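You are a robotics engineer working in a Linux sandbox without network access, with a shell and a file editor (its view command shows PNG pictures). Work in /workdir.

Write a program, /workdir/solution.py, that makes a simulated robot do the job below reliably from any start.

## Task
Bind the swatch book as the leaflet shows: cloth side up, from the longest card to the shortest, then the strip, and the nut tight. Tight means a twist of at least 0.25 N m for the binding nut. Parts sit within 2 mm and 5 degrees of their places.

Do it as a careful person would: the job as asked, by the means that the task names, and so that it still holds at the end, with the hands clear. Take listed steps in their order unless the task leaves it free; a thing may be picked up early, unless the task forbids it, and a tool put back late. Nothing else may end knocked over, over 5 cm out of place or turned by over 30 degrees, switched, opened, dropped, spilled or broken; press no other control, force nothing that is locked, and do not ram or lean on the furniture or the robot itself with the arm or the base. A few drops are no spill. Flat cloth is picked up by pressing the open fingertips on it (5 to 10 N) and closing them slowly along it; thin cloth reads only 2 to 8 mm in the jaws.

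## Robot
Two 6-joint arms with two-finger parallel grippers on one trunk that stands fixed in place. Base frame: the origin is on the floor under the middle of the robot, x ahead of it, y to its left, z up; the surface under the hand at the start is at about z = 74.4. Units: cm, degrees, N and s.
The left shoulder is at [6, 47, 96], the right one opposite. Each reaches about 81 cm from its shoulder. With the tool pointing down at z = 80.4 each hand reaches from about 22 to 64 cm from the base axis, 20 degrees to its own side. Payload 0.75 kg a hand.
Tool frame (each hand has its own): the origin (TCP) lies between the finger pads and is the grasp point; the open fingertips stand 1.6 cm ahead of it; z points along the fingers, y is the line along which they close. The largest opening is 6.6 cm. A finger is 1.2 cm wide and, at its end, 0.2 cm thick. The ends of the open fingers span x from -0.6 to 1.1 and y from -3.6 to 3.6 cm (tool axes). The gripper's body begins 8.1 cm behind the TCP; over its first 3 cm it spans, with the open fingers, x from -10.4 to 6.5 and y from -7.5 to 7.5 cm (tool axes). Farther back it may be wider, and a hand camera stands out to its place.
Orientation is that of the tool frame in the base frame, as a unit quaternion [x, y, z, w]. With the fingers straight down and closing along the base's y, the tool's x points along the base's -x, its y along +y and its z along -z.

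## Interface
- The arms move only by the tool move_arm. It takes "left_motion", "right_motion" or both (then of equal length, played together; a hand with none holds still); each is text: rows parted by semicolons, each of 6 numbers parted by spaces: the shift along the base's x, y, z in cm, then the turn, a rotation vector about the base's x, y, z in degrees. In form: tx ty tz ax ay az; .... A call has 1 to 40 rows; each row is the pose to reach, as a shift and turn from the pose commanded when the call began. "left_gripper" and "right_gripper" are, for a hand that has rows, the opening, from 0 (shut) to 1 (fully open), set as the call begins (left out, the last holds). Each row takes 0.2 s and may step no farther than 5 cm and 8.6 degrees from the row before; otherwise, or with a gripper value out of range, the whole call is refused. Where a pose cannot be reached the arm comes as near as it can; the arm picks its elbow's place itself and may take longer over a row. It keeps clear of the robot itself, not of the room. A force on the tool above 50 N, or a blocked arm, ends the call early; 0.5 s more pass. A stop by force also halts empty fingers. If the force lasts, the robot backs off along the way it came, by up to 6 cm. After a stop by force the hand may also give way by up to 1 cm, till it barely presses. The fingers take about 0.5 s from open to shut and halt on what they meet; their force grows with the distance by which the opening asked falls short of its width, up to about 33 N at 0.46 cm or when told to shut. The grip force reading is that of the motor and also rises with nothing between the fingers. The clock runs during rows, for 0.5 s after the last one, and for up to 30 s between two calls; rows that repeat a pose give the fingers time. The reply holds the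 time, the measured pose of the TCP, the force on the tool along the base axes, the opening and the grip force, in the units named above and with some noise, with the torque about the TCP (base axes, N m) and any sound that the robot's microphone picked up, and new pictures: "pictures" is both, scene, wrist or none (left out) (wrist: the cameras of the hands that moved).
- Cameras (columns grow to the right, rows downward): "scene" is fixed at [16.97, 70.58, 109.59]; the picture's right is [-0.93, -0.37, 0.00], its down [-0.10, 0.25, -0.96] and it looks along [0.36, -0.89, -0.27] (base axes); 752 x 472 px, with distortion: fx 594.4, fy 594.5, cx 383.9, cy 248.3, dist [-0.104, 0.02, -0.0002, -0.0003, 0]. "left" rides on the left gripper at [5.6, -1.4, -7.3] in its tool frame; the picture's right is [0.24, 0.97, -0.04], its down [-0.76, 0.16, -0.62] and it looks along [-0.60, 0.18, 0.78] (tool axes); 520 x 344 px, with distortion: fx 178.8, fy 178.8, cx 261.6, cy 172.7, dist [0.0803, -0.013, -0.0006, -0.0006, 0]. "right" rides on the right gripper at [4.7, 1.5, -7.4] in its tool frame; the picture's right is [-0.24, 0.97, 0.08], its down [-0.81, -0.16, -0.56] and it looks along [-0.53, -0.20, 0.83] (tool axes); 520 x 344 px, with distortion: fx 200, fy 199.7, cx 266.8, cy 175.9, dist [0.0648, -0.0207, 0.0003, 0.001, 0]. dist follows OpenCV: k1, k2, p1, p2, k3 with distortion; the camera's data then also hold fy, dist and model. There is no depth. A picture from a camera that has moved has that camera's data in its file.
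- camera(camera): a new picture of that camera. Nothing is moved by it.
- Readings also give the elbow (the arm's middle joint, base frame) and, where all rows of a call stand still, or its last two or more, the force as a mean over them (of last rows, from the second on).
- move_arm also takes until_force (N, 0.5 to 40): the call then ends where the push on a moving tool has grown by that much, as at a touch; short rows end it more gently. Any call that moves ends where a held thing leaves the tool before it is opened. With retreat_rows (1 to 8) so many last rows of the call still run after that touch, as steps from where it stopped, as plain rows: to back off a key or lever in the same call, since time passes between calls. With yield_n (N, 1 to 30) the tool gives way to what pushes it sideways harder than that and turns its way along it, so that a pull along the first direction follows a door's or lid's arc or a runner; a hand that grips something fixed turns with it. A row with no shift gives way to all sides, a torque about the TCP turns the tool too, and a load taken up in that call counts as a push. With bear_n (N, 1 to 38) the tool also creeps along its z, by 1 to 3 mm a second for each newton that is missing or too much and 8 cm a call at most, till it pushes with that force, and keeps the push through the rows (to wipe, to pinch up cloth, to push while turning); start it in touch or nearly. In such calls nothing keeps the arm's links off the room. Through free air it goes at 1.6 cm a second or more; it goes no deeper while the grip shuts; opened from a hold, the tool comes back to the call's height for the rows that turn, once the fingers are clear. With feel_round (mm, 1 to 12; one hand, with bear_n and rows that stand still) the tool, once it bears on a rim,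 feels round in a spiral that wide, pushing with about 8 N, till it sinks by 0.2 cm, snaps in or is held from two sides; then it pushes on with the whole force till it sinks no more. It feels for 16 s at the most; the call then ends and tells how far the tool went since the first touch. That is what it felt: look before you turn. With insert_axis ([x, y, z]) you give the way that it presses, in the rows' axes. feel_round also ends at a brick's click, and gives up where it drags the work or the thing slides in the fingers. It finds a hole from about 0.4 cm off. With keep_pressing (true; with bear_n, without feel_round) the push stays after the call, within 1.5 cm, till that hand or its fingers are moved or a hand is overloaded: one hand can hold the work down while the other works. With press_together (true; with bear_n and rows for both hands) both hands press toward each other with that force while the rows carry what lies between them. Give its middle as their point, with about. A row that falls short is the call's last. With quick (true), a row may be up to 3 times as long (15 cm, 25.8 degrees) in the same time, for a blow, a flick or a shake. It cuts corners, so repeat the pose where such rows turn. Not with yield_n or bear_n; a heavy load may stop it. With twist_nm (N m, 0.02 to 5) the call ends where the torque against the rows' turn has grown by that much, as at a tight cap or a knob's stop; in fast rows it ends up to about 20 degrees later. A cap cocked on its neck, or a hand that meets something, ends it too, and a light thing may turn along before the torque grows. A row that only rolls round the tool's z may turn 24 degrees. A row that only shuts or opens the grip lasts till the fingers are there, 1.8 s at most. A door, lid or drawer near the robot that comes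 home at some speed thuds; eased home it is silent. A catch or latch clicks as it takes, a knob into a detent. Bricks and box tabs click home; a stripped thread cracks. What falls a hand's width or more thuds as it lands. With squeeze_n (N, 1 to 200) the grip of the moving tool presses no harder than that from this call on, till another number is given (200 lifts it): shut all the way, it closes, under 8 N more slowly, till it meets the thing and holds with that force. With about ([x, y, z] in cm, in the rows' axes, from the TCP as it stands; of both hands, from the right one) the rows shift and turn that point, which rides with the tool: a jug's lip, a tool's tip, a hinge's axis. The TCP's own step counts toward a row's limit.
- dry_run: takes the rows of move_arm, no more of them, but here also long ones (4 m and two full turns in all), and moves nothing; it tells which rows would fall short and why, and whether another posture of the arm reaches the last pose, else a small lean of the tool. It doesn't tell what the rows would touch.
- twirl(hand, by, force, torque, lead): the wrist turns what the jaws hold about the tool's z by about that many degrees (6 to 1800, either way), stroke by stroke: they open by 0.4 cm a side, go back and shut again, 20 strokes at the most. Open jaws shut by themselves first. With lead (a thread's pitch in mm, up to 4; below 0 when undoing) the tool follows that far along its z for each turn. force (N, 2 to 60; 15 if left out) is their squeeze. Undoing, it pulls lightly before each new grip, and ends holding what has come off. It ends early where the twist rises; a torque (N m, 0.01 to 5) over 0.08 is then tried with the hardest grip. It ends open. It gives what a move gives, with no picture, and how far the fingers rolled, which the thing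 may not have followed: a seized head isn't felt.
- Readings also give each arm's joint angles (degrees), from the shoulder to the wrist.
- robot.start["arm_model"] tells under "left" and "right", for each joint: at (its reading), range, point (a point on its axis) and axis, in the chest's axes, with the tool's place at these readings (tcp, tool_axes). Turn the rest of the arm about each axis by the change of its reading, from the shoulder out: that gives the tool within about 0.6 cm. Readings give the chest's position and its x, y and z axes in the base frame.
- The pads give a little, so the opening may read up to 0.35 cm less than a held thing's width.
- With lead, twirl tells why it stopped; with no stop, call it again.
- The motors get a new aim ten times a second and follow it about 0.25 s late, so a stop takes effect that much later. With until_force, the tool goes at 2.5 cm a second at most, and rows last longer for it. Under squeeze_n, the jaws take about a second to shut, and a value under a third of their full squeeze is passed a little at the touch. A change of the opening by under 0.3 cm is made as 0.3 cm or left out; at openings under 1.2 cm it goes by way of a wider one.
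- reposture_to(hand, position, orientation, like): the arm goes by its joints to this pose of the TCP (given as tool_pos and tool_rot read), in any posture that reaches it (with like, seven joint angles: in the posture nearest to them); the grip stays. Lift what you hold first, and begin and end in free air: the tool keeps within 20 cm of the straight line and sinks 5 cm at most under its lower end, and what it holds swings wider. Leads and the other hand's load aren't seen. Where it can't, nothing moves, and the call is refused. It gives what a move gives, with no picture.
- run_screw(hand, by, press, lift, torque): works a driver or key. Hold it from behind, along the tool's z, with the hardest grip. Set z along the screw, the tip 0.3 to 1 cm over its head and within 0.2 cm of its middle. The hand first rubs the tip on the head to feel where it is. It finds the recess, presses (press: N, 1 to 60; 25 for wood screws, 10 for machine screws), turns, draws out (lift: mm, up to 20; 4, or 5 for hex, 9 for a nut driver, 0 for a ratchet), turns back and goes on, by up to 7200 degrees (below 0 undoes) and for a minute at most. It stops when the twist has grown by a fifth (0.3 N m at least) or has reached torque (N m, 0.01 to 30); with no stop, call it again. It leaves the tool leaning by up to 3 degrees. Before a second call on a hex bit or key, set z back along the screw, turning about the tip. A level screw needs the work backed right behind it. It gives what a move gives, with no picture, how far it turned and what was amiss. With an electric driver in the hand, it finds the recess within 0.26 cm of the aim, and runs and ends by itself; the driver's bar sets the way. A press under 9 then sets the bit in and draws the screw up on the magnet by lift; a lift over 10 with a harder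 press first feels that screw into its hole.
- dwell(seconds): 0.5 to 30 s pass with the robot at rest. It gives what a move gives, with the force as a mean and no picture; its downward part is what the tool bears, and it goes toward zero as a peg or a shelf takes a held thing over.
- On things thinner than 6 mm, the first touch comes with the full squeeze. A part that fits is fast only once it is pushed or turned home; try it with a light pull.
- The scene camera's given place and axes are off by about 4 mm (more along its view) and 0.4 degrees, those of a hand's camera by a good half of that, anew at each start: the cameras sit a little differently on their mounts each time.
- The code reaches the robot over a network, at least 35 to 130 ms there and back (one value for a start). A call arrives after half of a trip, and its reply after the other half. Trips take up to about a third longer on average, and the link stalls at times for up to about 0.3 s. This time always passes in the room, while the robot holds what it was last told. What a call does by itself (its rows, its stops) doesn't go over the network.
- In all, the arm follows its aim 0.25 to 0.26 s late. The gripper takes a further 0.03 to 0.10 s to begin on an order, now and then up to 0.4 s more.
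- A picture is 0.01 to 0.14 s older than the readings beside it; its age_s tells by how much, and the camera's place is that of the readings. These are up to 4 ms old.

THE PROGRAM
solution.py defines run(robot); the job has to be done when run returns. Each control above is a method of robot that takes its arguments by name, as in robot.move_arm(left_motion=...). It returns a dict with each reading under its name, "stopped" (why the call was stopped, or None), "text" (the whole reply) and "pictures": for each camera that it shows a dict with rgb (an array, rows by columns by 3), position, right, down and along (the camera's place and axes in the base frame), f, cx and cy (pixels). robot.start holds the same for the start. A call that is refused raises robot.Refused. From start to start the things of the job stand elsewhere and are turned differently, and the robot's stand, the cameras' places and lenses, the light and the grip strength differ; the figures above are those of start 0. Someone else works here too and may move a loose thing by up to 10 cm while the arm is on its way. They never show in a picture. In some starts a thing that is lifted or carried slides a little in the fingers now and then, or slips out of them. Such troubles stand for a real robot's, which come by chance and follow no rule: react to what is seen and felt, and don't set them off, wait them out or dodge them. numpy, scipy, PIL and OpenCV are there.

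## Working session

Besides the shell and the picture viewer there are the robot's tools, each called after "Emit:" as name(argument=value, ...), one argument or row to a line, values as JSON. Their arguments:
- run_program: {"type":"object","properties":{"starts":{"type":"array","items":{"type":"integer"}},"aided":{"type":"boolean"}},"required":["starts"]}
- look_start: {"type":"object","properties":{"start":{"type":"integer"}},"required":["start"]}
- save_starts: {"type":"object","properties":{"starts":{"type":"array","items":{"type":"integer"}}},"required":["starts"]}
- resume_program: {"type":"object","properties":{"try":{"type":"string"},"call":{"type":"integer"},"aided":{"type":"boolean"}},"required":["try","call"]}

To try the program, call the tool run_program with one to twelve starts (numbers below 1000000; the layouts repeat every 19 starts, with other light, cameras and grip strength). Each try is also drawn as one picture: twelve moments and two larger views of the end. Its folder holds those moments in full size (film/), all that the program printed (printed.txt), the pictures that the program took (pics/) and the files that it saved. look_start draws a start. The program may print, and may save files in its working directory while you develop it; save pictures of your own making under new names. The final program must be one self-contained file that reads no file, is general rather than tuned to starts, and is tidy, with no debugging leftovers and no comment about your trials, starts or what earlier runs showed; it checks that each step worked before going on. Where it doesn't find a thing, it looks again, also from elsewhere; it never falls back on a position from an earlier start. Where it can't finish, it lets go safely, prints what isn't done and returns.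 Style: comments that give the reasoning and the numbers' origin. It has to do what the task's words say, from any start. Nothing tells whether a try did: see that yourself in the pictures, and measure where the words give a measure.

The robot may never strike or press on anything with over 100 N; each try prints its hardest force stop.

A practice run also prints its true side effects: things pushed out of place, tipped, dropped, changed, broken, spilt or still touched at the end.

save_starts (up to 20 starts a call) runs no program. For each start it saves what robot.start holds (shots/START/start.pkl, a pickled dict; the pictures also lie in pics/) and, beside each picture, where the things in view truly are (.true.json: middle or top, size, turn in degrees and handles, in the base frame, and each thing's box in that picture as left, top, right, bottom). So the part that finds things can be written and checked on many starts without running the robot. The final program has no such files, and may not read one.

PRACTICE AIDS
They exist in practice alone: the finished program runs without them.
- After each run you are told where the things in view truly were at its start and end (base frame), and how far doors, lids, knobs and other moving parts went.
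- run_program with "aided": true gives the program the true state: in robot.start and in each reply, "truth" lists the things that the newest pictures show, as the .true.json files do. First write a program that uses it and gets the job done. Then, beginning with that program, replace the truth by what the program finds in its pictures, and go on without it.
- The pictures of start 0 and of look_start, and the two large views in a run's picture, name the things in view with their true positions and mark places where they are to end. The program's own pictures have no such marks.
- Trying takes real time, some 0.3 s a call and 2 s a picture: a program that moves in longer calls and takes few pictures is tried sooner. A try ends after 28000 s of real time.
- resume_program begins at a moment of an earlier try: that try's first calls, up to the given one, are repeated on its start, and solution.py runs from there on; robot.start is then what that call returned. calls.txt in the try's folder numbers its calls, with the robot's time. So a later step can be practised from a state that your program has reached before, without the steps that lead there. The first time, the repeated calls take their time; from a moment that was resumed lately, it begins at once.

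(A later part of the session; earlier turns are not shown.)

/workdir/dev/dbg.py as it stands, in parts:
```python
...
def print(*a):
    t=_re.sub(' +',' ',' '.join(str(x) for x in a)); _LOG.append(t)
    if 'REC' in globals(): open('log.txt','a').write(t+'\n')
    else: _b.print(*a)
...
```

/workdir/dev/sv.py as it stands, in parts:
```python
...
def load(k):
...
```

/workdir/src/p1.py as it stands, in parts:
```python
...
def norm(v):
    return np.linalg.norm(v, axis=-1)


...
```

Emit:
run_program(
  starts=[0,1,3,7],
  aided=true,
)

```text
start 0: the program ran to its end; ended at 1305 s after 860 calls; force stops 0; side effects: swatch nut is still touched; picture: runs/026_start0/film.png
truly, at the start (base frame, cm): swatch book back middle [48.1, -1.4, 76.6], turned -94.0 degrees; green satin swatch middle [55.0, -11.3, 76.3], turned -87.0 degrees; cream cotton swatch middle [43.7, 16.6, 76.3], turned 85.0 degrees; red satin swatch middle [57.8, -19.5, 76.3], turned 102.0 degrees; grey wool swatch middle [43.6, -19.8, 76.3], turned -87.0 degrees; purple lining swatch middle [58.8, 16.5, 76.3], turned -73.0 degrees; black crepe swatch middle [41.1, -11.3, 76.3], turned 97.0 degrees; binding strip middle [55.3, 7.7, 76.5], turned -88.0 degrees; binding nut middle [45.9, -27.9, 75.1], turned -15.0 degrees; card rest middle [50.6, -15.6, 75.3], turned -87.0 degrees; card rest middle [50.0, 11.9, 75.3], turned -88.0 degrees; orange tray middle [56.3, -37.5, 75.7], turned -29.0 degrees
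truly, at the end (base frame, cm): swatch book back middle [26.2, 37.0, 88.4], turned 106.0 degrees; green satin swatch middle [24.9, 36.6, 87.7], turned 105.0 degrees; cream cotton swatch middle [24.6, 36.2, 88.6], turned 105.0 degrees; red satin swatch middle [24.3, 35.8, 89.6], turned 105.0 degrees; grey wool swatch middle [24.0, 35.4, 90.5], turned 105.0 degrees; purple lining swatch middle [23.7, 35.0, 91.5], turned 105.0 degrees; black crepe swatch middle [23.3, 34.6, 92.4], turned 105.0 degrees; binding strip middle [22.7, 33.8, 94.2], turned -74.0 degrees; binding nut middle [23.9, 33.8, 95.2], turned -158.0 degrees; card rest middle [48.5, -21.7, 75.3], turned -90.0 degrees; jar lid middle [52.8, 33.7, 75.6], turned -106.0 degrees; puffer bulb middle [53.6, 43.9, 77.4], turned -92.0 degrees; orange tray middle [56.3, -37.5, 75.7], turned -29.0 degrees; card rest middle [50.0, 12.0, 75.3], turned -89.0 degrees
VERDICT  green OFF [ 1.  -0.1  0.9] cream OFF [0.5 0.2 1.5] red OFF [-0.2  0.5  2.2] grey OFF [-0.8  0.8  2.8] purple OFF  black OFF  strip OFF  nut OFF  ['stopped in row 6 (left hand): the held thing l', 'the card 5 is not where it was', 'the back is not where it was', 'the back is nowhere to be seen', 'the fingers missed the nut'] ['Stopped, because the nut could not be brought to its place. Not done: nut.']

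start 1: the program ran to its end; ended at 838 s after 581 calls; force stops 0; side effects: none; picture: runs/026_start1/film.png
truly, at the start (base frame, cm): swatch book back middle [37.5, -3.2, 75.7], turned 109.0 degrees; green satin swatch middle [49.1, 22.1, 75.5], turned 98.0 degrees; cream cotton swatch middle [39.9, -18.1, 75.5], turned 98.0 degrees; red satin swatch middle [51.3, 14.2, 75.5], turned 98.0 degrees; grey wool swatch middle [35.5, 13.6, 75.5], turned 79.0 degrees; purple lining swatch middle [55.0, -16.1, 75.5], turned 103.0 degrees; black crepe swatch middle [33.3, 22.1, 75.5], turned 76.0 degrees; binding strip middle [51.5, -25.6, 75.7], turned -118.0 degrees; binding nut middle [46.0, -21.3, 74.8], turned 179.0 degrees; card rest middle [43.8, 17.8, 74.5], turned -89.0 degrees; jar lid middle [46.4, 34.8, 74.8], turned -78.0 degrees; card rest middle [47.0, -21.5, 74.5], turned -82.0 degrees; nozzle slider middle [33.0, 38.7, 74.9], turned -111.0 degrees; puffer bulb middle [57.2, 36.4, 76.4], turned -124.0 degrees; chalk jar middle [44.0, 47.1, 76.0], turned -59.0 degrees; orange tray middle [45.3, -41.8, 74.8], turned -45.0 degrees
truly, at the end (base frame, cm): swatch book back middle [38.9, -5.2, 75.7], turned 127.0 degrees; green satin swatch middle [38.6, -5.3, 74.3], turned 127.0 degrees; cream cotton swatch middle [37.9, -6.0, 74.5], turned 127.0 degrees; red satin swatch middle [37.2, -6.7, 74.8], turned 127.0 degrees; grey wool swatch middle [36.4, -7.3, 75.1], turned 127.0 degrees; purple lining swatch middle [35.5, -7.9, 75.4], turned 127.0 degrees; black crepe swatch middle [34.8, -8.4, 75.7], turned 127.0 degrees; binding strip middle [33.2, -9.5, 76.2], turned -51.0 degrees; binding nut middle [33.2, -9.5, 77.3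], turned -22.0 degrees; nozzle slider middle [33.0, 38.7, 74.9], turned -111.0 degrees; jar lid middle [46.4, 34.8, 74.8], turned -78.0 degrees; chalk jar middle [44.0, 47.1, 76.0], turned -59.0 degrees; orange tray middle [45.3, -41.8, 74.8], turned -45.0 degrees; card rest middle [43.8, 17.8, 74.5], turned -89.0 degrees; tension nut middle [29.9, -59.3, 74.4], turned -140.0 degrees; card rest middle [47.0, -21.5, 74.5], turned -82.0 degrees
VERDICT ok [] ['The swatch book is bound.']

start 3: the program ran to its end; ended at 1294 s after 849 calls; force stops 6, the hardest at 50 N; side effects: swatch back is still touched; swatch nut is still touched; picture: runs/026_start3/film.png
truly, at the start (base frame, cm): swatch book back middle [51.6, 4.0, 75.2], turned -92.0 degrees; green satin swatch middle [57.8, 23.4, 74.8], turned -114.0 degrees; cream cotton swatch middle [40.3, -10.6, 74.8], turned 79.0 degrees; red satin swatch middle [58.0, 14.0, 74.8], turned -112.0 degrees; grey wool swatch middle [43.3, 17.5, 74.8], turned 88.0 degrees; purple lining swatch middle [56.4, -11.9, 74.8], turned -90.0 degrees; black crepe swatch middle [43.5, 26.6, 74.8], turned 84.0 degrees; binding strip middle [50.2, -20.7, 75.0], turned 81.0 degrees; binding nut middle [36.6, -18.5, 75.4], turned 123.0 degrees; card rest middle [46.5, -15.5, 73.8], turned -96.0 degrees; card rest middle [51.9, 20.2, 73.8], turned -104.0 degrees; jar lid middle [57.0, 36.4, 74.2], turned -57.0 degrees; chalk jar middle [54.5, 44.1, 75.4], turned -90.0 degrees; nozzle slider middle [46.5, 49.6, 74.3], turned -134.0 degrees; orange tray middle [37.8, -38.9, 74.3], turned -95.0 degrees; puffer bulb middle [65.8, 45.8, 75.8], turned -50.0 degrees
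truly, at the end (base frame, cm): swatch book back middle [21.3, -32.7, 87.6], turned -97.0 degrees; green satin swatch middle [22.8, -33.1, 87.1], turned -96.0 degrees; cream cotton swatch middle [23.0, -33.3, 88.1], turned -96.0 degrees; red satin swatch middle [23.3, -33.4, 89.2], turned -96.0 degrees; grey wool swatch middle [23.6, -33.6, 90.2], turned -96.0 degrees; purple lining swatch middle [23.8, -33.7, 91.2], turned -96.0 degrees; black crepe swatch middle [24.1, -34.0, 92.2], turned -97.0 degrees; binding strip middle [24.7, -34.4, 94.2], turned -97.0 degrees; binding nut middle [23.4, -34.4, 95.1], turned 151.0 degrees; orange tray middle [37.8, -38.9, 74.3], turned -95.0 degrees; tension nut middle [33.0, -49.4, 73.8], turned -134.0 degrees; nozzle slider middle [46.5, 49.6, 74.3], turned -134.0 degrees; card rest middle [51.9, 20.2, 73.8], turned -104.0 degrees; chalk jar middle [54.5, 44.1, 75.4], turned -90.0 degrees; jar lid middle [57.0, 36.4, 74.2], turned -57.0 degrees; bobbin winder middle [49.1, -60.1, 78.2], turned -129.0 degrees
VERDICT  green OFF [ 1.2 -0.1  1.1] cream OFF [ 0.4 -0.3  1.8] red OFF [-0.4 -0.4  2.6] grey OFF  purple OFF  black OFF  strip OFF  nut OFF  ['the back is not where it was', 'the back is nowhere to be seen', 'the back is not where it was', 'the back is nowhere to be seen', 'the back is not where it was'] ['Stopped, because the nut could not be brought to its place. Not done: nut.']

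start 7: the program ran to its end; ended at 1553 s after 973 calls; force stops 0; side effects: swatch nut is still touched; picture: runs/026_start7/film.png
truly, at the start (base frame, cm): swatch book back middle [48.2, -7.9, 75.6], turned -88.0 degrees; green satin swatch middle [55.9, 17.0, 75.2], turned -79.0 degrees; cream cotton swatch middle [44.5, -23.2, 75.2], turned -89.0 degrees; red satin swatch middle [58.8, 8.1, 75.2], turned -84.0 degrees; grey wool swatch middle [44.3, 6.3, 75.2], turned -90.0 degrees; purple lining swatch middle [59.5, -22.2, 75.2], turned 101.0 degrees; black crepe swatch middle [41.6, 15.4, 75.2], turned 94.0 degrees; binding strip middle [56.7, -31.8, 75.5], turned -87.0 degrees; binding nut middle [32.3, -0.2, 74.2], turned -177.0 degrees; card rest middle [51.1, -27.3, 74.3], turned -87.0 degrees; card rest middle [51.6, 12.1, 74.3], turned -84.0 degrees; jar lid middle [50.8, 25.6, 74.7], turned -69.0 degrees; nozzle slider middle [39.0, 38.1, 74.9], turned -34.0 degrees
truly, at the end (base frame, cm): swatch book back middle [21.6, 40.9, 93.4], turned -165.0 degrees; green satin swatch middle [21.5, 40.5, 91.9], turned -164.0 degrees; cream cotton swatch middle [21.8, 39.5, 92.3], turned -164.0 degrees; red satin swatch middle [22.1, 38.5, 92.6], turned -164.0 degrees; grey wool swatch middle [22.3, 37.6, 93.0], turned -164.0 degrees; purple lining swatch middle [22.6, 36.6, 93.3], turned -164.0 degrees; black crepe swatch middle [22.9, 35.6, 93.7], turned -164.0 degrees; binding strip middle [23.4, 33.7, 94.3], turned -165.0 degrees; binding nut middle [23.4, 33.7, 95.4], turned 74.0 degrees; nozzle slider middle [39.0, 38.1, 74.9], turned -34.0 degrees; chalk jar middle [50.5, 34.5, 76.0], turned -119.0 degrees; jar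 lid middle [50.8, 25.6, 74.7], turned -69.0 degrees; card rest middle [51.1, -27.3, 74.3], turned -87.0 degrees; orange tray middle [48.6, -49.3, 74.8], turned -90.0 degrees; hem marker foot middle [50.8, 51.2, 76.1], turned -90.0 degrees; card rest middle [51.5, 14.3, 74.3], turned -91.0 degrees
VERDICT  grey OFF [ 0.  -0.1  0.3] purple OFF [-0.  -0.1  0.3] black OFF [-0.  -0.1  0.3] strip OFF [-0.  -0.1  0.4] nut OFF [-0.  -0.1  0.4] ['stopped in row 4 (left hand): the held thing l', 'the fingers did not get down beside the nut', 'the back is not where it was', 'the nut is not where it was', 'the back is not where it was'] ['Stopped, because the nut could not be brought to its place. Not done: nut.']
```

```bash
cd /workdir; awk '/^nut leg/{f=1} f' runs/026_start1/log.txt | grep -v "^ hand" | cut -c1-150
```

```text
nut leg 0.0 right [-0.15 0. 0.51 -0. 0. 0. ] False call 311
 track nut [-0.07 -0.01 0. 0. ] 0.74 35 /13 0.74
 track nut [-0.06 0.05 0. -0. ] 0.88 42 /1 0.88
 track nut [-0.04 0. 0. -0. ] 0.80 38 /4 0.80
 err [ 0.09 -0.09 -0.05] [-6.9, -3.9, 3.2] lack 0.00
 track back [-0.04 -0.05 0.02 -0.2 ] 0.81 186 /1 0.81
 track back [0.02 0.04 0.03 0.14] 0.77 200 /13 0.77
 track back [-0.04 -0.02 0.02 -0.16] 0.87 205 /1 0.87
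 peck [ 0.08 0.06 -0.22] [-0.5, -0.7, 7.4]
 peck [-0.12 -0.13 -0.23] [-6.3, -11.5, 9.7]
 track back [-0.26 -0.14 0.02 0.59] 0.85 201 /1 0.85
 true [-0.08 0.08 4.65] seen [ 0.12 -0.01 4.84] book [-0.2 0. -0.07]
 pull 0.72 [ 0.26 0.04 0.83 -0.06 -3.06 -0.42] 0.85 200 /1 0.85
 true [-0.11 -0.02 4.95] seen [0.14 0.02 5.54] book [-0.1 0.1 -0.47]
 inspect 0.56
 true [-0.08 0.08 4.65] seen [-0.05 0.01 4.57] book [-0.24 -0.03 0.05]
 seat [-0.05 0.01 0.66 0.43 -0.94 -0.64]
hold 0.0 [-14.83 -1.94 1.62 9.81 -23.69 44.27]
 track back [-0.01 -0.13 0.05 -0.17] 0.86 315 /1 0.86
 press 0.4 [ 0.06 -0.07 0.04] [-11.9, 10.0, 3.1]
 press 0 [ 0.09 -0.08 0.22] [-1.1, 0.7, 5.4]
 press -0.3 [ 0.12 -0.1 0.47] [5.2, -3.4, 7.4]
 track back [-0.02 0.13 0.05 -0.74] 0.60 99 /13 0.60
 true [0.02 0.05 4.65] seen [-0.02 0.01 4.66] book [-0.31 -0.03 -0.04]
 twists [0. 0.03 0.02 0.01] 0.13 2.33
 track back [0.08 0.26 0.05 0.99] 0.59 98 /13 0.59
 true [0.04 0.02 4.65] seen [-0.11 -0.26 4.66] book [-0.36 0.02 -0.04]
 twists [ 0. -0.05 0. 0.02] 0.13 2.33
 track back [0.06 0.73 0.07 2.47] 0.63 104 /13 0.27
 true [ 0.04 -0.04 4.55] seen [-0.21 -0.98 4.64] book [-0.34 0.06 -0.02]
 twists [-0.07 -0. 0. 0.01] 0.13 2.33
 track back [0.1 0.14 0.07 0.71] 0.63 105 /13 0.63
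 true [-0.02 0.09 4.55] seen [-0.33 -1.11 4.64] book [-0.29 -0. -0.02]
 twists [-0.02 -0. 0.01 -0.04] 0.13 2.33
 track back [0.04 0.46 0.05 1.48] 0.59 92 /13 0.31
 true [0.05 0.03 4.55] seen [-0.41 -1.56 4.65] book [-0.36 0.08 -0.03]
 twists [-0.07 -0.03 -0.06 -0.07] 0.13 2.33
 track back [0.1 0.29 0.06 1.05] 0.65 100 /13 0.65
 true [ 0.08 -0.01 4.45] seen [-0.54 -1.85 4.65] book [-0.4 0.08 -0.03]
 twists [-0.03 -0.05 -0.07 -0.03] 0.13 2.33
 track back [0.06 0.42 0.07 1.26] 0.66 101 /13 0.27
 true [ 0.03 -0. 4.45] seen [-0.65 -2.25 4.64] book [-0.35 0.09 -0.02]
 twists [-0.01 -0.05 -0.06 0. ] 0.13 2.33
 track back [0.03 0.42 0.06 1.66] 0.64 100 /13 0.33
 true [ 0.02 -0.03 4.45] seen [-0.76 -2.66 4.65] book [-0.32 0.11 -0.03]
 twists [ 0. -0.05 -0.05 -0.1 ] 0.13 2.33
 track back [0.08 0.32 0.04 0.95] 0.63 92 /13 0.48
 true [ 0.06 -0.06 4.35] seen [-0.89 -2.96 4.66] book [-0.41 0.1 -0.04]
 twists [-0.05 0.01 -0.02 -0.02] 0.13 2.33
 track back [-0.07 -0.13 0.05 -0.28] 0.65 105 /13 0.65
 true [ 0.02 -0.03 4.35] seen [-0.8 -2.83 4.66] book [-0.35 0.04 -0.04]
 twists [-0.03 -0.01 0.03 0.1 ] 0.13 2.33
 track back [0.08 0.29 0.05 0.99] 0.70 106 /13 0.70
 true [-0.03 -0.02 4.35] seen [-0.93 -3.1 4.66] book [-0.36 0.06 -0.04]
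 twists [-0.07 -0.06 -0.01 -0.06] 0.13 2.33
 track back [0.06 0.44 0.05 1.55] 0.67 103 /13 0.41
 true [-0.03 -0.04 4.25] seen [-1.09 -3.51 4.65] book [-0.33 0.06 -0.03]
 twists [-0.05 -0.01 -0.07 -0.09] 0.13 2.33
 track back [0.02 0.56 0.03 2.2 ] 0.56 86 /13 0.41
 true [-0.02 -0.07 4.25] seen [-1.26 -4.02 4.67] book [-0.31 0.07 -0.05]
 twists [ 0.01 -0.04 -0.02 -0.02] 0.13 2.33
 track back [0.04 0.57 0.04 1.99] 0.55 83 /13 0.40
 true [ 0.05 -0.01 4.25] seen [-1.47 -4.54 4.66] book [-0.4 0.07 -0.05]
 twists [-0.05 -0.02 -0.07 -0.04] 0.13 2.33
 track back [0.03 0.61 0.03 2.47] 0.61 93 /13 0.36
 true [-0.01 0.02 4.15] seen [-1.72 -5.08 4.67] book [-0.34 0.05 -0.05]
 twists [-0.04 0.01 -0.05 -0.03] 0.13 2.33
 track back [0.07 0.47 0.04 1.7 ] 0.58 89 /13 0.30
 true [ 0.02 -0.01 4.15] seen [-1.95 -5.5 4.66] book [-0.38 0.02 -0.04]
 twists [-0.1 0.02 0.03 0.03] 0.13 2.33
 track back [0.12 0.17 0.04 0.13] 0.56 82 /13 0.56
 true [-0.06 -0.08 4.15] seen [-2.09 -5.66 4.66] book [-0.36 0.11 -0.04]
 twists [-0. 0.06 0.01 0.03] 0.13 2.31
 track back [-0.1 -0.02 0.04 0.59] 0.59 89 /13 0.59
 true [-0. 0. 4.05] seen [-2.04 -5.63 4.67] book [-0.38 0.09 -0.05]
 twists [-0.05 -0.05 -0.02 -0.01] 0.13 2.31
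 track back [-0.1 0.09 0.04 0.19] 0.60 96 /13 0.60
 true [-0.06 -0.08 4.05] seen [-1.96 -5.71 4.66] book [-0.34 0.08 -0.05]
 twists [-0.01 -0.06 -0.02 -0.01] 0.13 2.31
 track back [0.19 0.22 0.03 0.91] 0.58 89 /13 0.58
 true [-0.02 0.02 4.05] seen [-2.24 -5.89 4.68] book [-0.34 0.08 -0.06]
 twists [-0.02 -0.01 -0.02 -0.01] 0.13 2.3
 track back [-0. 0.33 0.02 1.22] 0.57 91 /13 0.57
 true [ 0.04 -0.03 3.95] seen [-2.37 -6.17 4.69] book [-0.32 0.02 -0.07]
 twists [-0.05 0.09 0.08 0.28] 0.13 2.27
 track back [-0.1 -0.17 0.02 -0.75] 0.66 104 /13 0.66
 true [-0.02 0.02 3.95] seen [-2.19 -6.03 4.68] book [-0.37 0.02 -0.07]
 twists [0.36 0.4 0.44] 0.13 2.29
 inspect 0.82
 true [-0. 0. 3.95] seen [ 0.08 -0.01 4.05] book [-0.26 -0.05 0. ]
 nut over strip 0.14
The swatch book is bound.
```

```bash
cd /workdir && for s in 0 3 7; do echo == $s; awk '/^nut leg/{f=1} f' runs/026_start$s/log.txt | grep -v "^ hand" | cut -c1-130 | awk '{print} /^Trying/{n++} n>=2{exit}' | head -60; done
```

```text
== 0
nut leg 0.0 right [-0.15 0. 0.48 -0. 0. 0. ] False call 479
 track nut [-0.11 0.02 -0. 0. ] 0.83 40 /1 0.83
 track nut [-0.09 -0.06 0. 5.73] 0.83 39 /4 0.71
 track nut [-0.01 0.03 0. 5.73] 0.75 35 /13 0.66
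 err [ 0. -0.07 -0.11] [1.2, 1.3, 3.9] lack 0.00
 track back [-0.1 0.08 0.01 0.05] 0.84 340 /1 0.84
 track back [-0. 0.04 0. -0. ] 0.75 239 /13 0.75
 track back [-0.05 0.02 -0. -0.05] 0.68 179 /13 0.68
 peck [ 0.03 0.06 -0.29] [0.2, 2.8, 1.5]
 peck [ 0.16 -0.03 -0.3 ] [-12.3, -13.7, 4.5]
 track back [-0.08 -0.13 -0. 0.25] 0.67 162 /13 0.67
 true [0.03 0.05 4.88] seen [ 0.04 -0.04 5.09] book [-0.06 -0.18 -0.25]
 pull 0.41 [ 0.01 -0.09 0.56 0.01 -1.12 -0.1 ] 0.70 170 /13 0.70
 true [-0.07 0.04 4.88] seen [-0.01 -0.13 5.51] book [-0.06 -0.28 -0.65]
 inspect 0.70
 true [0.03 0.05 4.88] seen [0.02 0.03 4.85] book [-0.07 -0.13 -0.23]
 seat [ 0.02 0.03 0.72 4.56 -0.44 -90.21]
hold 2.3 [-15.23 2.82 1.48 -21.56 -28.1 -72.79]
 track back [-0.01 -0.02 0.02 -0.41] 0.94 410 /1 0.94
 press 0.4 [-0.03 -0.17 -0.11] [-10.4, -7.3, 2.9]
 press 0 [0.3 0.13 0.4 ] [-0.3, -0.2, 2.9]
 track back [-0.03 -0.1 0.03 0.16] 0.78 256 /13 0.78
 true [-0.07 0.04 4.88] seen [0.06 0.15 4.84] book [ 0.09 -0.01 -0.22]
 twists [ 0. -0. -0.01 0.02] 0.13 2.45
 track back False 0.44 137 /13 0.27
Trying again: the back is not where it was
 truth [('swatch book', [47.4, -2.6, 76.6], 75.0, 0), ('green satin', [47.1, -2.6, 75.1], 75.0, 0), ('cream cotto', [46.0, -2.2, 7
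call 558
search nut None [40.16 -0.61 79.56 0. 0. -0. ]
back []
search back None None
back []
search back 0 None
back []
search back 3 None
Trying again: the back is nowhere to be seen
== 3
nut leg 0.0 right [-0.15 0. 0.48 -0. 0. 0. ] False call 533
 track nut [ 0.11 0.06 -0. 11.46] 0.83 39 /10 0.73
 track nut [ 0.02 -0.01 -0. 0. ] 0.79 37 /13 0.79
 track nut [-0.01 -0.03 -0. 0. ] 0.82 39 /1 0.82
 err [ 0.11 -0.09 -0. ] [-5.5, -4.0, 3.1] lack 0.00
 track back [ 0.01 0. 0.01 -0.12] 0.79 168 /13 0.79
 track back [-0.02 0.02 0.02 0.06] 0.82 183 /1 0.82
 track back [-0.01 0.02 0.01 0.12] 0.89 178 /1 0.89
 peck [ 0.28 0.03 -0.44] [-5.2, -7.6, 6.3]
 peck [-0.29 -0.16 -0.44] [-7.6, -11.1, 4.9]
 track back [-0.39 -0.18 -0. -0.48] 0.90 181 /5 0.63
 true [-0.02 0.06 4.79] seen [0.09 0.02 5.02] book [0.18 0.14 0.05]
 pull 0.63 [ 0.16 -0.04 0.56 -0.01 -1.73 -0.73] 0.89 183 /1 0.89
 true [-0.08 0.11 5.19] seen [ 0.12 -0.01 5.62] book [ 0.25 0.13 -0.25]
 inspect 0.74
 true [ 0.02 -0.08 4.79] seen [-0.22 0.03 4.47] book [0.1 0.11 0.12]
 seat [-0.22 0.03 0.31 0.59 0.42 1.52]
hold 0.0 [-15.88 -1.37 1.62 6.54 -24.42 29.52]
 track back [-0.05 -0.09 0.05 -0.05] 0.89 263 /1 0.89
 press 0.4 [-0.03 -0. -0.05] [-2.8, 1.5, 3.8]
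 press 0 [-0.01 -0.03 0.24] [-9.9, 6.9, 9.2]
 press -0.3 [ 0.23 -0.21 0.56] [-11.4, 7.9, 7.9]
 track back [ 0.23 0.22 0.01 -1.1 ] 0.75 117 /13 0.75
 true [0.02 0.05 4.79] seen [-0.4 -0.1 4.52] book [-0.1 -0.11 0.07]
 twists [ 0. -0.02 -0.02 -0.07] 0.18 2.43
 track back [0.71 0.51 0.03 1.42] 0.56 89 /13 0.20
 true [0. 0.06 4.79] seen [-1.12 -0.58 4.5 ] book [-0.07 -0.12 0.08]
 twists [-0.02 0.01 -0.03 0.01] 0.17 2.43
 track back [-0.1 0.11 0.02 0.17] 0.63 95 /13 0.63
 true [0. 0.06 4.79] seen [-1.03 -0.69 4.51] book [0.17 0.06 0.08]
 twists [-0.03 -0.01 -0.02 0.03] 0.16 2.43
 track back [0.64 0.45 0.02 1.14] 0.50 75 /13 0.21
 true [ 0.06 -0.13 4.69] seen [-1.7 -1.1 4.51] book [-0.25 -0.08 0.08]
 twists [ 0.04 0.04 -0.03 0.03] 0.17 2.43
 track back [0.14 0.95 0.02 2.77] 0.63 86 /13 0.10
 true [0.01 0.03 4.69] seen [-1.93 -1.96 4.52] book [ 0.15 -0.01 0.07]
 twists [-0.02 -0.02 -0. 0.01] 0.17 2.49
 track back [0.68 0.22 0.03 0.84] 0.53 82 /13 0.40
 true [0. 0.03 4.69] seen [-2.65 -2.15 4.51] book [-0.11 -0.12 0.08]
 twists [-0.06 0.01 -0.03 -0.02] 0.17 2.49
 track back False 0.10 15 /13 0.10
Trying again: the back is not where it was
 truth [('swatch book', [43.5, -4.2, 75.2], 94.0, 0), ('green satin', [43.2, -4.2, 73.7], 94.0, 0), ('cream cotto', [42.1, -4.3, 7
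call 659
search nut None [36.06 -4.67 78.21 0. 0. 0. ]
back []
search back None None
back []
search back 0 None
back []
search back 3 None
Trying again: the back is nowhere to be seen
== 7
nut leg 0.0 right [-0.15 0. 0.49 -0. 0. 0. ] False call 417
 track nut [-0.17 -0.04 0. -0. ] 0.75 36 /13 0.75
 track nut [-0.03 -0.05 0. -5.73] 0.83 39 /7 0.76
 track nut [-0.01 -0.02 0. 0. ] 0.77 36 /13 0.77
 err [ 0.06 0.01 -0.07] [-5.7, -10.9, 4.1] lack 0.00
 track back [-0.11 -0.01 0.03 -0.12] 0.77 200 /13 0.77
 track back [-0.02 -0.02 0.02 0.11] 0.87 211 /1 0.87
 track back [ 0.04 0.01 -0. 0.09] 0.91 189 /1 0.91
 peck [-0.08 0.03 -0.51] [-2.4, -5.6, 5.1]
 track back [-0.12 -0.06 -0. -0.18] 0.87 166 /1 0.87
 true [0.06 0.02 4.85] seen [0.03 0.02 4.8 ] book [ 0.32 -0. 0.08]
 pull 0.41 [-0.09 0.18 0.38 0.13 -1.45 0.93] 0.80 162 /13 0.80
 true [-0.06 -0.04 4.95] seen [-0.13 0.1 5.2 ] book [ 0.45 0.07 -0.22]
 inspect 0.74
 true [ 0.01 -0.05 4.85] seen [-0.07 -0.02 4.45] book [0.37 0.08 0.16]
 seat [-0.07 -0.02 0.36 -3.25 -0.57 29. ]
hold 0.0 [-15.31 2.38 1.62 -13.08 -22.66 -59.01]
 track back [-0.1 0.26 0.07 0.25] 0.78 347 /13 0.78
 press 0.4 [-0.01 -0.02 -0.1 ] [-4.0, -4.2, 5.9]
 press 0 [0.13 0.11 0.25] [-3.4, -5.2, 11.5]
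 press -0.3 [0.25 0.23 0.53] [-4.2, -4.3, 14.8]
 track back [ 0.66 -0.47 0.02 0.21] 0.85 227 /2 0.18
 true [ 0.01 -0.05 4.85] seen [-0.64 0.2 4.52] book [0.4 0.18 0.1 ]
 twists [ 0. 0.02 0. -0. ] 0.10 2.42
 track back [0.15 0.49 0.03 1.62] 0.73 161 /13 0.18
 true [ 0.07 -0.09 4.75] seen [-0.79 -0.28 4.51] book [0.4 0.18 0.11]
 twists [ 0.02 -0.01 -0.01 -0. ] 0.10 2.42
 track back [0.08 0.26 0.03 1. ] 0.72 156 /13 0.72
 true [ 0.04 -0.03 4.75] seen [-0.88 -0.52 4.51] book [0.38 0.18 0.11]
 twists [-0.02 0.01 0.05 -0.01] 0.10 2.39
 track back [0.18 0.53 0.05 1.92] 0.74 161 /13 0.22
 true [-0. 0.01 4.75] seen [-1.09 -1.01 4.49] book [0.35 0.1 0.13]
 twists [0.04 0.02 0.01 0.03] 0.10 2.39
 track back [0.03 0.18 0.04 0.82] 0.79 171 /13 0.79
 true [-0. 0.01 4.65] seen [-1.14 -1.18 4.5 ] book [0.27 0.16 0.12]
 twists [-0.02 0. -0.04 0.02] 0.10 2.39
 track back [0.09 0.46 0.03 1.73] 0.82 173 /7 0.24
 true [ 0.07 -0.04 4.65] seen [-1.28 -1.61 4.51] book [0.38 0.17 0.11]
 twists [-0.03 -0.05 0.03 0.01] 0.10 2.39
 track back [0.1 0.64 0.02 2.25] 0.74 155 /13 0.31
 true [-0.05 -0.01 4.65] seen [-1.46 -2.19 4.52] book [0.31 0.1 0.1 ]
 twists [-0.01 -0.04 0. -0.03] 0.10 2.39
 track back [0.04 0.44 0.02 1.76] 0.67 135 /13 0.40
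 true [0.04 0.03 4.55] seen [-1.58 -2.58 4.52] book [0.33 0.14 0.1 ]
 twists [-0.01 0.01 0.02 0.04] 0.10 2.39
 track back [0.11 0.46 0.05 1.29] 0.76 149 /13 0.28
 true [0.04 0. 4.55] seen [-1.76 -3. 4.49] book [0.31 0.16 0.13]
 twists [ 0.03 -0.01 -0. 0.05] 0.10 2.42
 track back [0.1 0.72 0.05 2.62] 0.76 151 /13 0.31
 true [-0.05 0.01 4.55] seen [-2.03 -3.63 4.49] book [0.28 0.16 0.12]
 twists [-0.02 0.01 0.01 0. ] 0.10 2.39
 track back [0.05 0.61 0.03 2.5 ] 0.77 152 /13 0.32
 true [ 0.07 -0.06 4.45] seen [-2.26 -4.15 4.5 ] book [0.33 0.19 0.11]
 twists [ 0.02 -0.02 -0.03 -0.05] 0.10 2.42
 track back [0.13 0.73 0.01 2.48] 0.68 124 /13 0.27
 true [-0. -0.01 4.45] seen [-2.6 -4.77 4.52] book [0.25 0.18 0.09]
 twists [ 0.01 -0.03 -0.02 -0.02] 0.10 2.42
 track back [0.11 0.93 0.03 3.97] 0.70 142 /13 0.15
 true [-0.04 0.01 4.45] seen [-3.09 -5.49 4.5 ] book [0.2 0.11 0.11]
 twists [-0.03 -0.01 -0.04 0.06] 0.10 2.42
```

```bash
cd /workdir && ls -la --time-style=full-iso runs/026_start*/printed.txt runs/025_start0/printed.txt runs/026_start*/d001.jpg; for s in 0 1 3 7; do echo == $s; awk '/^nut leg/{exit} 1' runs/026_start$s/log.txt | grep -E "leg|Trying|seat|search|peck|truth" | cut -c1-150 | awk '/peck/{n++; next} {if(n) printf "  (%d pecks)", n; n=0; print}'; done
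```

```text
-rw-r--r-- 1 agent agent    276 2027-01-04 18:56:31.516030772 +0000 runs/025_start0/printed.txt
-rw-r--r-- 1 agent agent  95470 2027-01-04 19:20:26.097150416 +0000 runs/026_start0/d001.jpg
-rw-r--r-- 1 agent agent    414 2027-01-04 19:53:11.428174174 +0000 runs/026_start0/printed.txt
-rw-r--r-- 1 agent agent 103074 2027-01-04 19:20:37.044205996 +0000 runs/026_start1/d001.jpg
-rw-r--r-- 1 agent agent     44 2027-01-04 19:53:05.840173939 +0000 runs/026_start1/printed.txt
-rw-r--r-- 1 agent agent 116406 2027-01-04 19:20:26.682399664 +0000 runs/026_start3/d001.jpg
-rw-r--r-- 1 agent agent    385 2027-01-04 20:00:50.476193536 +0000 runs/026_start3/printed.txt
-rw-r--r-- 1 agent agent 113505 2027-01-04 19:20:31.500091508 +0000 runs/026_start7/d001.jpg
-rw-r--r-- 1 agent agent    414 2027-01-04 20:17:15.352235077 +0000 runs/026_start7/printed.txt
== 0
back leg 7.6 right [ -0.32 -0.55 3.55 14.65 -25.37 58.76] [ 44. -39. 74.59 0. 0. 90. ] call 43
back leg 0.0 right [-0.3 0. 3.79 -0. 0. 0. ] False call 71
card 1 leg 5.0 right [-12.6 0. 0.9 -0. 0. 0. ] [ 43. -35. 74.49 0. 0. 108. ] call 93
card 1 leg 0.0 right [-0.6 0. 0.9 -0. 0. 0. ] False call 122
  (1 pecks) seat [ 0.01 0.07 0.12 -0.62 -0.52 0.17]
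card 2 leg 0.0 left [-0.6 0. 0.9 -0. 0. 0. ] False call 156
  (1 pecks) seat [ 0.09 -0.06 0.18 0.23 -0.92 -0.02]
card 3 leg 0.0 right [-0.6 0. 0.9 -0. 0. 0. ] False call 194
  (1 pecks) seat [ 0. 0. 0.15 -1.06 -0.24 -0.09]
card 4 leg 0.0 right [-0.6 0. 0.9 -0. 0. 0. ] False call 230
  (1 pecks) seat [ 0.06 0.07 0.18 -0.46 -0.73 0.42]
card 5 leg 4.6 left [-5.51 0. 0.86 -0. -6. -0. ] [58. 27. 74.49 0. 0. 12. ] call 268
card 5 leg 0.0 left [-0.6 0. 0.9 -0. 0. 0. ] False call 294
Trying again: stopped in row 6 (left hand): the held thing left the tool; the commanded pose is now the measured one
 truth [('swatch book', [44.6, -1.7, 76.6], 84.0, 0), ('green satin', [44.3, -1.7, 75.1], 84.0, 0), ('cream cotto', [43.2, -1.5, 75.4], 84.0, 0), ('re
search card 5 None [59.21 26.74 74.46 0. 0. 10.37]
card 5 leg 0.0 left [-0.6 0. 0.9 -0. 0. 0. ] False call 322
Trying again: the card 5 is not where it was
 truth [('swatch book', [44.6, -1.7, 76.6], 84.0, 0), ('green satin', [44.3, -1.7, 75.1], 84.0, 0), ('cream cotto', [43.2, -1.5, 75.4], 84.0, 0), ('re
search card 5 None [65.26 27.14 74.43 0. 0. 12.1 ]
card 5 leg 4.4 left [-5.4 0. 0.9 -0. 0. 0. ] [60. 29. 74.49 0. 0. 36. ] call 346
card 5 leg 0.0 left [-0.6 0. 0.9 -0. 0. 0. ] False call 371
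  (1 pecks) seat [-0.09 0.01 0.07 0.58 -0.87 0.04]
card 6 leg 0.0 right [-0.6 0. 0.9 -0. 0. 0. ] False call 406
  (2 pecks) seat [-0.01 0.07 0.14 -0.12 -1.17 0.55]
strip leg 0.9 left [ -0.73 0. 0.87 -0. -18. -0. ] False call 443
  (1 pecks) seat [ -0.01 -0.11 0.08 -5.28 1.46 -179.8 ]
== 1
card 1 leg 0.1 left [-0.6 0. 0.9 -0. 0. 0. ] False call 43
  (2 pecks) seat [-0.02 0.06 0.08 -0.67 -0.38 0.42]
card 2 leg 0.0 right [-0.6 0. 0.9 -0. 0. 0. ] False call 86
  (2 pecks) seat [-0.07 -0.03 0.09 -1.08 -0.86 0.3 ]
card 3 leg 0.0 left [-0.6 0. 0.9 -0. 0. 0. ] False call 123
  (2 pecks) seat [-0.03 0.06 0.11 -0.42 -0.43 0.19]
card 4 leg 0.0 left [-0.6 0. 0.9 -0. 0. 0. ] False call 163
  (2 pecks) seat [-0.05 0.04 0.08 -0.16 -0.49 0.15]
card 5 leg 0.0 right [-0.6 0. 0.9 -0. 0. 0. ] False call 197
  (2 pecks) seat [-0.01 0.04 0.08 -0.36 -1.26 0.11]
card 6 leg 0.0 left [-0.6 0. 0.9 -0. 0. 0. ] False call 241
  (2 pecks) seat [-0.05 -0.03 0.13 -0.48 -1.15 0.15]
strip leg 0.0 right [-0.3 0. 0.92 -0. 0. 0. ] False call 277
  (1 pecks) seat [ 0.02 0.01 0.16 -1.17 2.47 0.1 ]
== 3
back leg 5.1 left [ -0.76 0. 3.4 -0. -42. -0. ] False call 43
card 1 leg 6.2 left [ -9.49 -0. 0.86 9.42 -0. 179.75] [ 38. 36. 73.39 0. 0. 180. ] call 67
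card 1 leg 0.0 left [-0.6 0. 0.89 -0. 0. 0. ] False call 92
  (2 pecks) seat [-0.07 -0.05 0.09 0.63 -0.77 -0.14]
card 2 leg 0.0 right [-0.6 0. 0.89 -0. 0. 0. ] False call 131
  (1 pecks) seat [-0.03 0.01 0.08 -0.15 -0.56 -0.03]
card 3 leg 2.2 left [ -1. 0. 0.68 -0. -24. -0. ] False call 169
Trying again: the back is not where it was
 truth [('swatch book', [41.8, 4.1, 75.2], 126.0, 0), ('green satin', [41.6, 3.9, 73.7], 126.0, 0), ('cream cotto', [40.7, 3.2, 74.0], 126.0, 0), ('re
search back None None
search back 0 None
search back 3 None
Trying again: the back is nowhere to be seen
 truth [('swatch book', [41.8, 4.1, 75.2], 126.0, 0), ('green satin', [41.6, 3.9, 73.7], 126.0, 0), ('cream cotto', [40.7, 3.2, 74.0], 126.0, 0), ('re
search card 3 None [ 40.01 36.96 73.15 0. 0. 173.42]
card 3 leg 0.0 left [-0.6 0. 0.89 -0. 0. 0. ] False call 322
  (2 pecks) seat [-0.04 -0.1 0.12 0.94 -0.44 -0.15]
card 4 leg 0.0 left [-0.6 0. 0.89 -0. 0. 0. ] False call 357
  (3 pecks) seat [ 0.01 -0.09 0.18 0.68 -0.98 -0.54]
card 5 leg 4.8 right [-5.51 0. 0.86 -0. -6. -0. ] [ 59. -30. 73.39 0. 0. 60. ] call 397
card 5 leg 0.0 right [-0.6 0. 0.89 -0. 0. 0. ] False call 429
  (1 pecks) seat [ 0.03 0.02 0.13 0.14 -1.17 -0.21]
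card 6 leg 0.0 left [-0.6 0. 0.89 -0. 0. 0. ] False call 463
  (1 pecks) seat [-0.06 -0.07 0.13 0.75 -0.66 0.54]
strip leg 0.0 right [-0.3 0. 0.87 -0. 0. 0. ] False call 498
  (1 pecks) seat [ 0.05 0.05 0.21 -0.42 1.65 0.07]
== 7
back leg 1.4 right [ -0.57 0. 3.61 -0. -21. -0. ] False call 43
card 1 leg 5.8 left [-12.6 0. 0.9 -0. 0. 0. ] [ 32. 30. 73.84 0. 0. 168. ] call 75
card 1 leg 0.5 left [-0.6 0. 0.9 -0. 0. 0. ] False call 103
  (2 pecks) seat [-0.01 0.02 0.02 -0.07 0.15 0.22]
card 2 leg 0.0 right [-0.6 0. 0.9 -0. 0. 0. ] False call 145
  (1 pecks) seat [-0.06 0.05 -0.02 -0.42 -0.24 0.22]
card 3 leg 6.9 left [-10.6 0. 0.68 -0. -24. -0. ] [ 52. -13. 73.84 0. 0. -72. ] call 188
card 3 leg 0.1 right [-0.6 0. 0.9 -0. 0. 0. ] False call 221
  (1 pecks) seat [-0.01 0.05 0.11 0.05 0.02 0.04]
card 4 leg 2.0 left [-0.6 0. 0.9 -0. 0. 0. ] False call 264
  (1 pecks) seat [-0.03 -0.02 0.09 -0.3 -0.35 0.27]
card 5 leg 0.0 right [-0.6 0. 0.9 -0. 0. 0. ] False call 302
  (2 pecks) seat [-0.01 0.06 0.04 -0.07 -0.42 0.35]
card 6 leg 0.4 left [-0.38 0. 0.94 -0. 12. 0. ] False call 341
  (3 pecks) seat [ 0.02 0.06 0.12 -0.4 -0.89 1.85]
strip leg 0.0 right [-0. -0.3 0.88 -0. -0. 90. ] False call 384
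  (2 pecks) seat [-0.01 -0.01 0.02 -0.6 0.77 -0.26]
```

```bash
cd /workdir
cat > dev/ev.py <<'EOF'
# events: things that jump between pictures while not near a closed hand
import pickle,sys,glob,numpy as np
L=pickle.load(open(glob.glob(f'/workdir/runs/{sys.argv[1]}*/log.pkl')[0],'rb')); last={}
for i,(n,kw,r) in enumerate(L):
    if r.get('stopped'): print(i,'STOP',r['stopped'][:90])
    s=[l[:80] for l in r.get('text','').split('\n') if 'sound' in l or 'hear' in l]
    if s: print(i,s)
    for t in r.get('truth',[]) if r['pictures'] else []:
        if not any(k in t['name'] for k in sys.argv[2:]): continue
        k=t['name']+('LR'[t['centre'][1]<-2] if 'rest' in t['name'] else ''); c=np.r_[t['centre'],t['yaw']/8]
        if k in last and np.linalg.norm(c-last[k][0])>.6: print(last[k][1],'-',i,k,last[k][0][:3],'->',t['centre'],t['yaw'],t['tilt'],'L',r['left_tool_pos'],'R',r['right_tool_pos'])
        last[k]=(c,i)
EOF
python dev/ev.py 026_start0 rest | cut -c1-170; echo; python dev/ev.py 026_start3 back | cut -c1-170 | head -40; echo; python dev/ev.py 026_start7 rest | cut -c1-170; grep -n -B8 -A3 "Trying again: the back is not" runs/026_start3/log.txt | head -16 | cut -c1-150;  grep -B8 -A3 "Trying again: stopped" runs/026_start0/log.txt | head -16 | cut -c1-150
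```

```text
305 STOP stopped in row 6 (left hand): the held thing left the tool; the commanded pose is now the 
819 - 826 card restR [ 50.6 -15.7  75.3] -> [48.5, -21.7, 75.3] -91.0 0 L [44.87, 1.44, 82.61] R [23.28, -33.84, 96.23]

49 - 54 swatch book back [51.6  4.  75.2] -> [51.4, 4.3, 79.5] -92.0 1 L [58.56, 5.36, 80.55] R [24.09, -34.03, 96.12]
54 - 61 swatch book back [51.4  4.3 79.5] -> [41.9, 4.0, 79.4] 125.0 4 L [36.67, 0.56, 82.83] R [24.09, -34.03, 96.12]
61 - 66 swatch book back [41.9  4.  79.4] -> [42.1, 4.3, 75.2] 126.0 0 L [36.89, 0.66, 82.89] R [24.08, -34.03, 96.11]
586 - 597 swatch book back [42.4  3.7 75.2] -> [42.0, 3.0, 75.2] 126.0 0 L [48.16, 9.26, 76.12] R [35.8, -1.13, 78.26]
617 - 628 swatch book back [41.9  2.4 75.2] -> [41.8, 1.7, 75.2] 130.0 0 L [48.51, 9.75, 75.82] R [35.66, -2.9, 78.27]
639 - 648 swatch book back [41.6  1.3 75.2] -> [43.5, -4.2, 75.2] 94.0 0 L [48.3, 9.61, 75.65] R [35.73, -4.24, 78.38]
785 - 790 swatch book back [43.5 -4.2 75.2] -> [43.4, -4.3, 79.6] 93.0 0 L [23.34, 33.91, 96.38] R [35.97, -4.77, 83.14]
790 - 795 swatch book back [43.4 -4.3 79.6] -> [33.3, -6.3, 78.1] -46.0 1 L [23.34, 33.91, 96.38] R [38.8, -1.13, 81.73]
795 - 803 swatch book back [33.3 -6.3 78.1] -> [41.2, -20.4, 77.1] 155.0 5 L [23.33, 33.91, 96.38] R [37.89, -27.51, 79.89]
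805 STOP stopped in row 10 (right hand): the force on the tool passed its limit at 50 N (the readin
803 - 812 swatch book back [ 41.2 -20.4  77.1] -> [36.8, -20.8, 76.9] -148.0 1 L [23.33, 33.91, 96.38] R [40.81, -27.28, 79.85]
814 STOP stopped in row 10 (right hand): the force on the tool passed its limit at 50 N (the readin
812 - 820 swatch book back [ 36.8 -20.8  76.9] -> [42.3, -19.6, 76.8] -169.0 5 L [23.33, 33.92, 96.38] R [43.79, -27.21, 79.02]
822 STOP stopped in row 10 (right hand): the force on the tool passed its limit at 50 N (the readin
830 STOP stopped in row 10 (right hand): the force on the tool passed its limit at 50 N (the readin
838 STOP stopped in row 10 (right hand): the force on the tool passed its limit at 50 N (the readin
846 STOP stopped in row 10 (right hand): the force on the tool passed its limit at 50 N (the readin

659 STOP stopped in row 4 (left hand): the held thing left the tool; the commanded pose is now the 
774 - 779 card restL [51.6 12.1 74.3] -> [51.0, 14.5, 74.3] -92.0 0 L [32.16, -3.47, 82.6] R [23.89, -34.78, 96.02]
67- err [-0. 0.11 0.06] [-9.4, 5.1, 3.2] lack 0.00
68- hand [ 0.14 -0. 0.1 -0.62 0.11 -0.96] 0.81 172 /1 0.81 5.73
69- hand [-0. -0.01 -0.02 -0.53 -0.18 -0.04] 0.76 162 /13 0.76 5.73
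70- track back [-0.02 -0. 0.02 0.03] 1.00 117 /1 1.00
71- hand [-0. -0.01 -0.01 -0.57 -0.02 -0. ] 0.77 164 /13 0.77 5.73
72- track back [-0.01 -0.03 0.01 -0.03] 1.00 61 /1 1.00
73- hand [ 0. -0. -0.02 -0.36 0.12 -0.01] 0.76 162 /13 0.76 5.73
74- track back False 0.11 6 /13 0.00
75:Trying again: the back is not where it was
76- truth [('swatch book', [41.8, 4.1, 75.2], 126.0, 0), ('green satin', [41.6, 3.9, 73.7], 126.0, 0), ('cream cotto', [40.7, 3.2, 74.0], 126.0, 0), (
77-call 200
78- hand [ 0. -0. -0.01 -0.15 -0.03 0.01] 0.79 170 /6 0.79 5.73
--
250- twists [ 0.04 0.04 -0.03 0.03] 0.17 2.43
251- track back [0.14 0.95 0.02 2.77] 0.63 86 /13 0.10
252- true [0.01 0.03 4.69] seen [-1.93 -1.96 4.52] book [ 0.15 -0.01 0.07]
 hand [ 0.04 0.11 0.04 -0.09 -0.47 0.78] 0.75 105 /13 0.75 5.7
 hand [-0. 0.11 0.01 0.24 -0.51 0.33] 0.74 104 /13 0.74 5.7
 track card 5 [ 0.06 0.01 0.01 -0.6 ] 1.00 208 /1 1.00
card 5 leg 0.0 left [-0.6 0. 0.9 -0. 0. 0. ] False call 294
 track card 5 [ 0.01 0.02 -0.02 0.05] 0.99 208 /1 0.99
 track card 5 [-0.07 -0. -0.01 0.07] 0.92 194 /1 0.92
 track card 5 [-0.04 -0.02 -0.01 0.06] 0.86 181 /1 0.86
 err [ 0.01 0.02 -0.11] [0.8, -0.9, 4.8] lack 0.25
Trying again: stopped in row 6 (left hand): the held thing left the tool; the commanded pose is now the measured one
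 truth [('swatch book', [44.6, -1.7, 76.6], 84.0, 0), ('green satin', [44.3, -1.7, 75.1], 84.0, 0), ('cream cotto', [43.2, -1.5, 75.4], 84.0, 0), ('re
call 306
search card 5 None [59.21 26.74 74.46 0. 0. 10.37]
```

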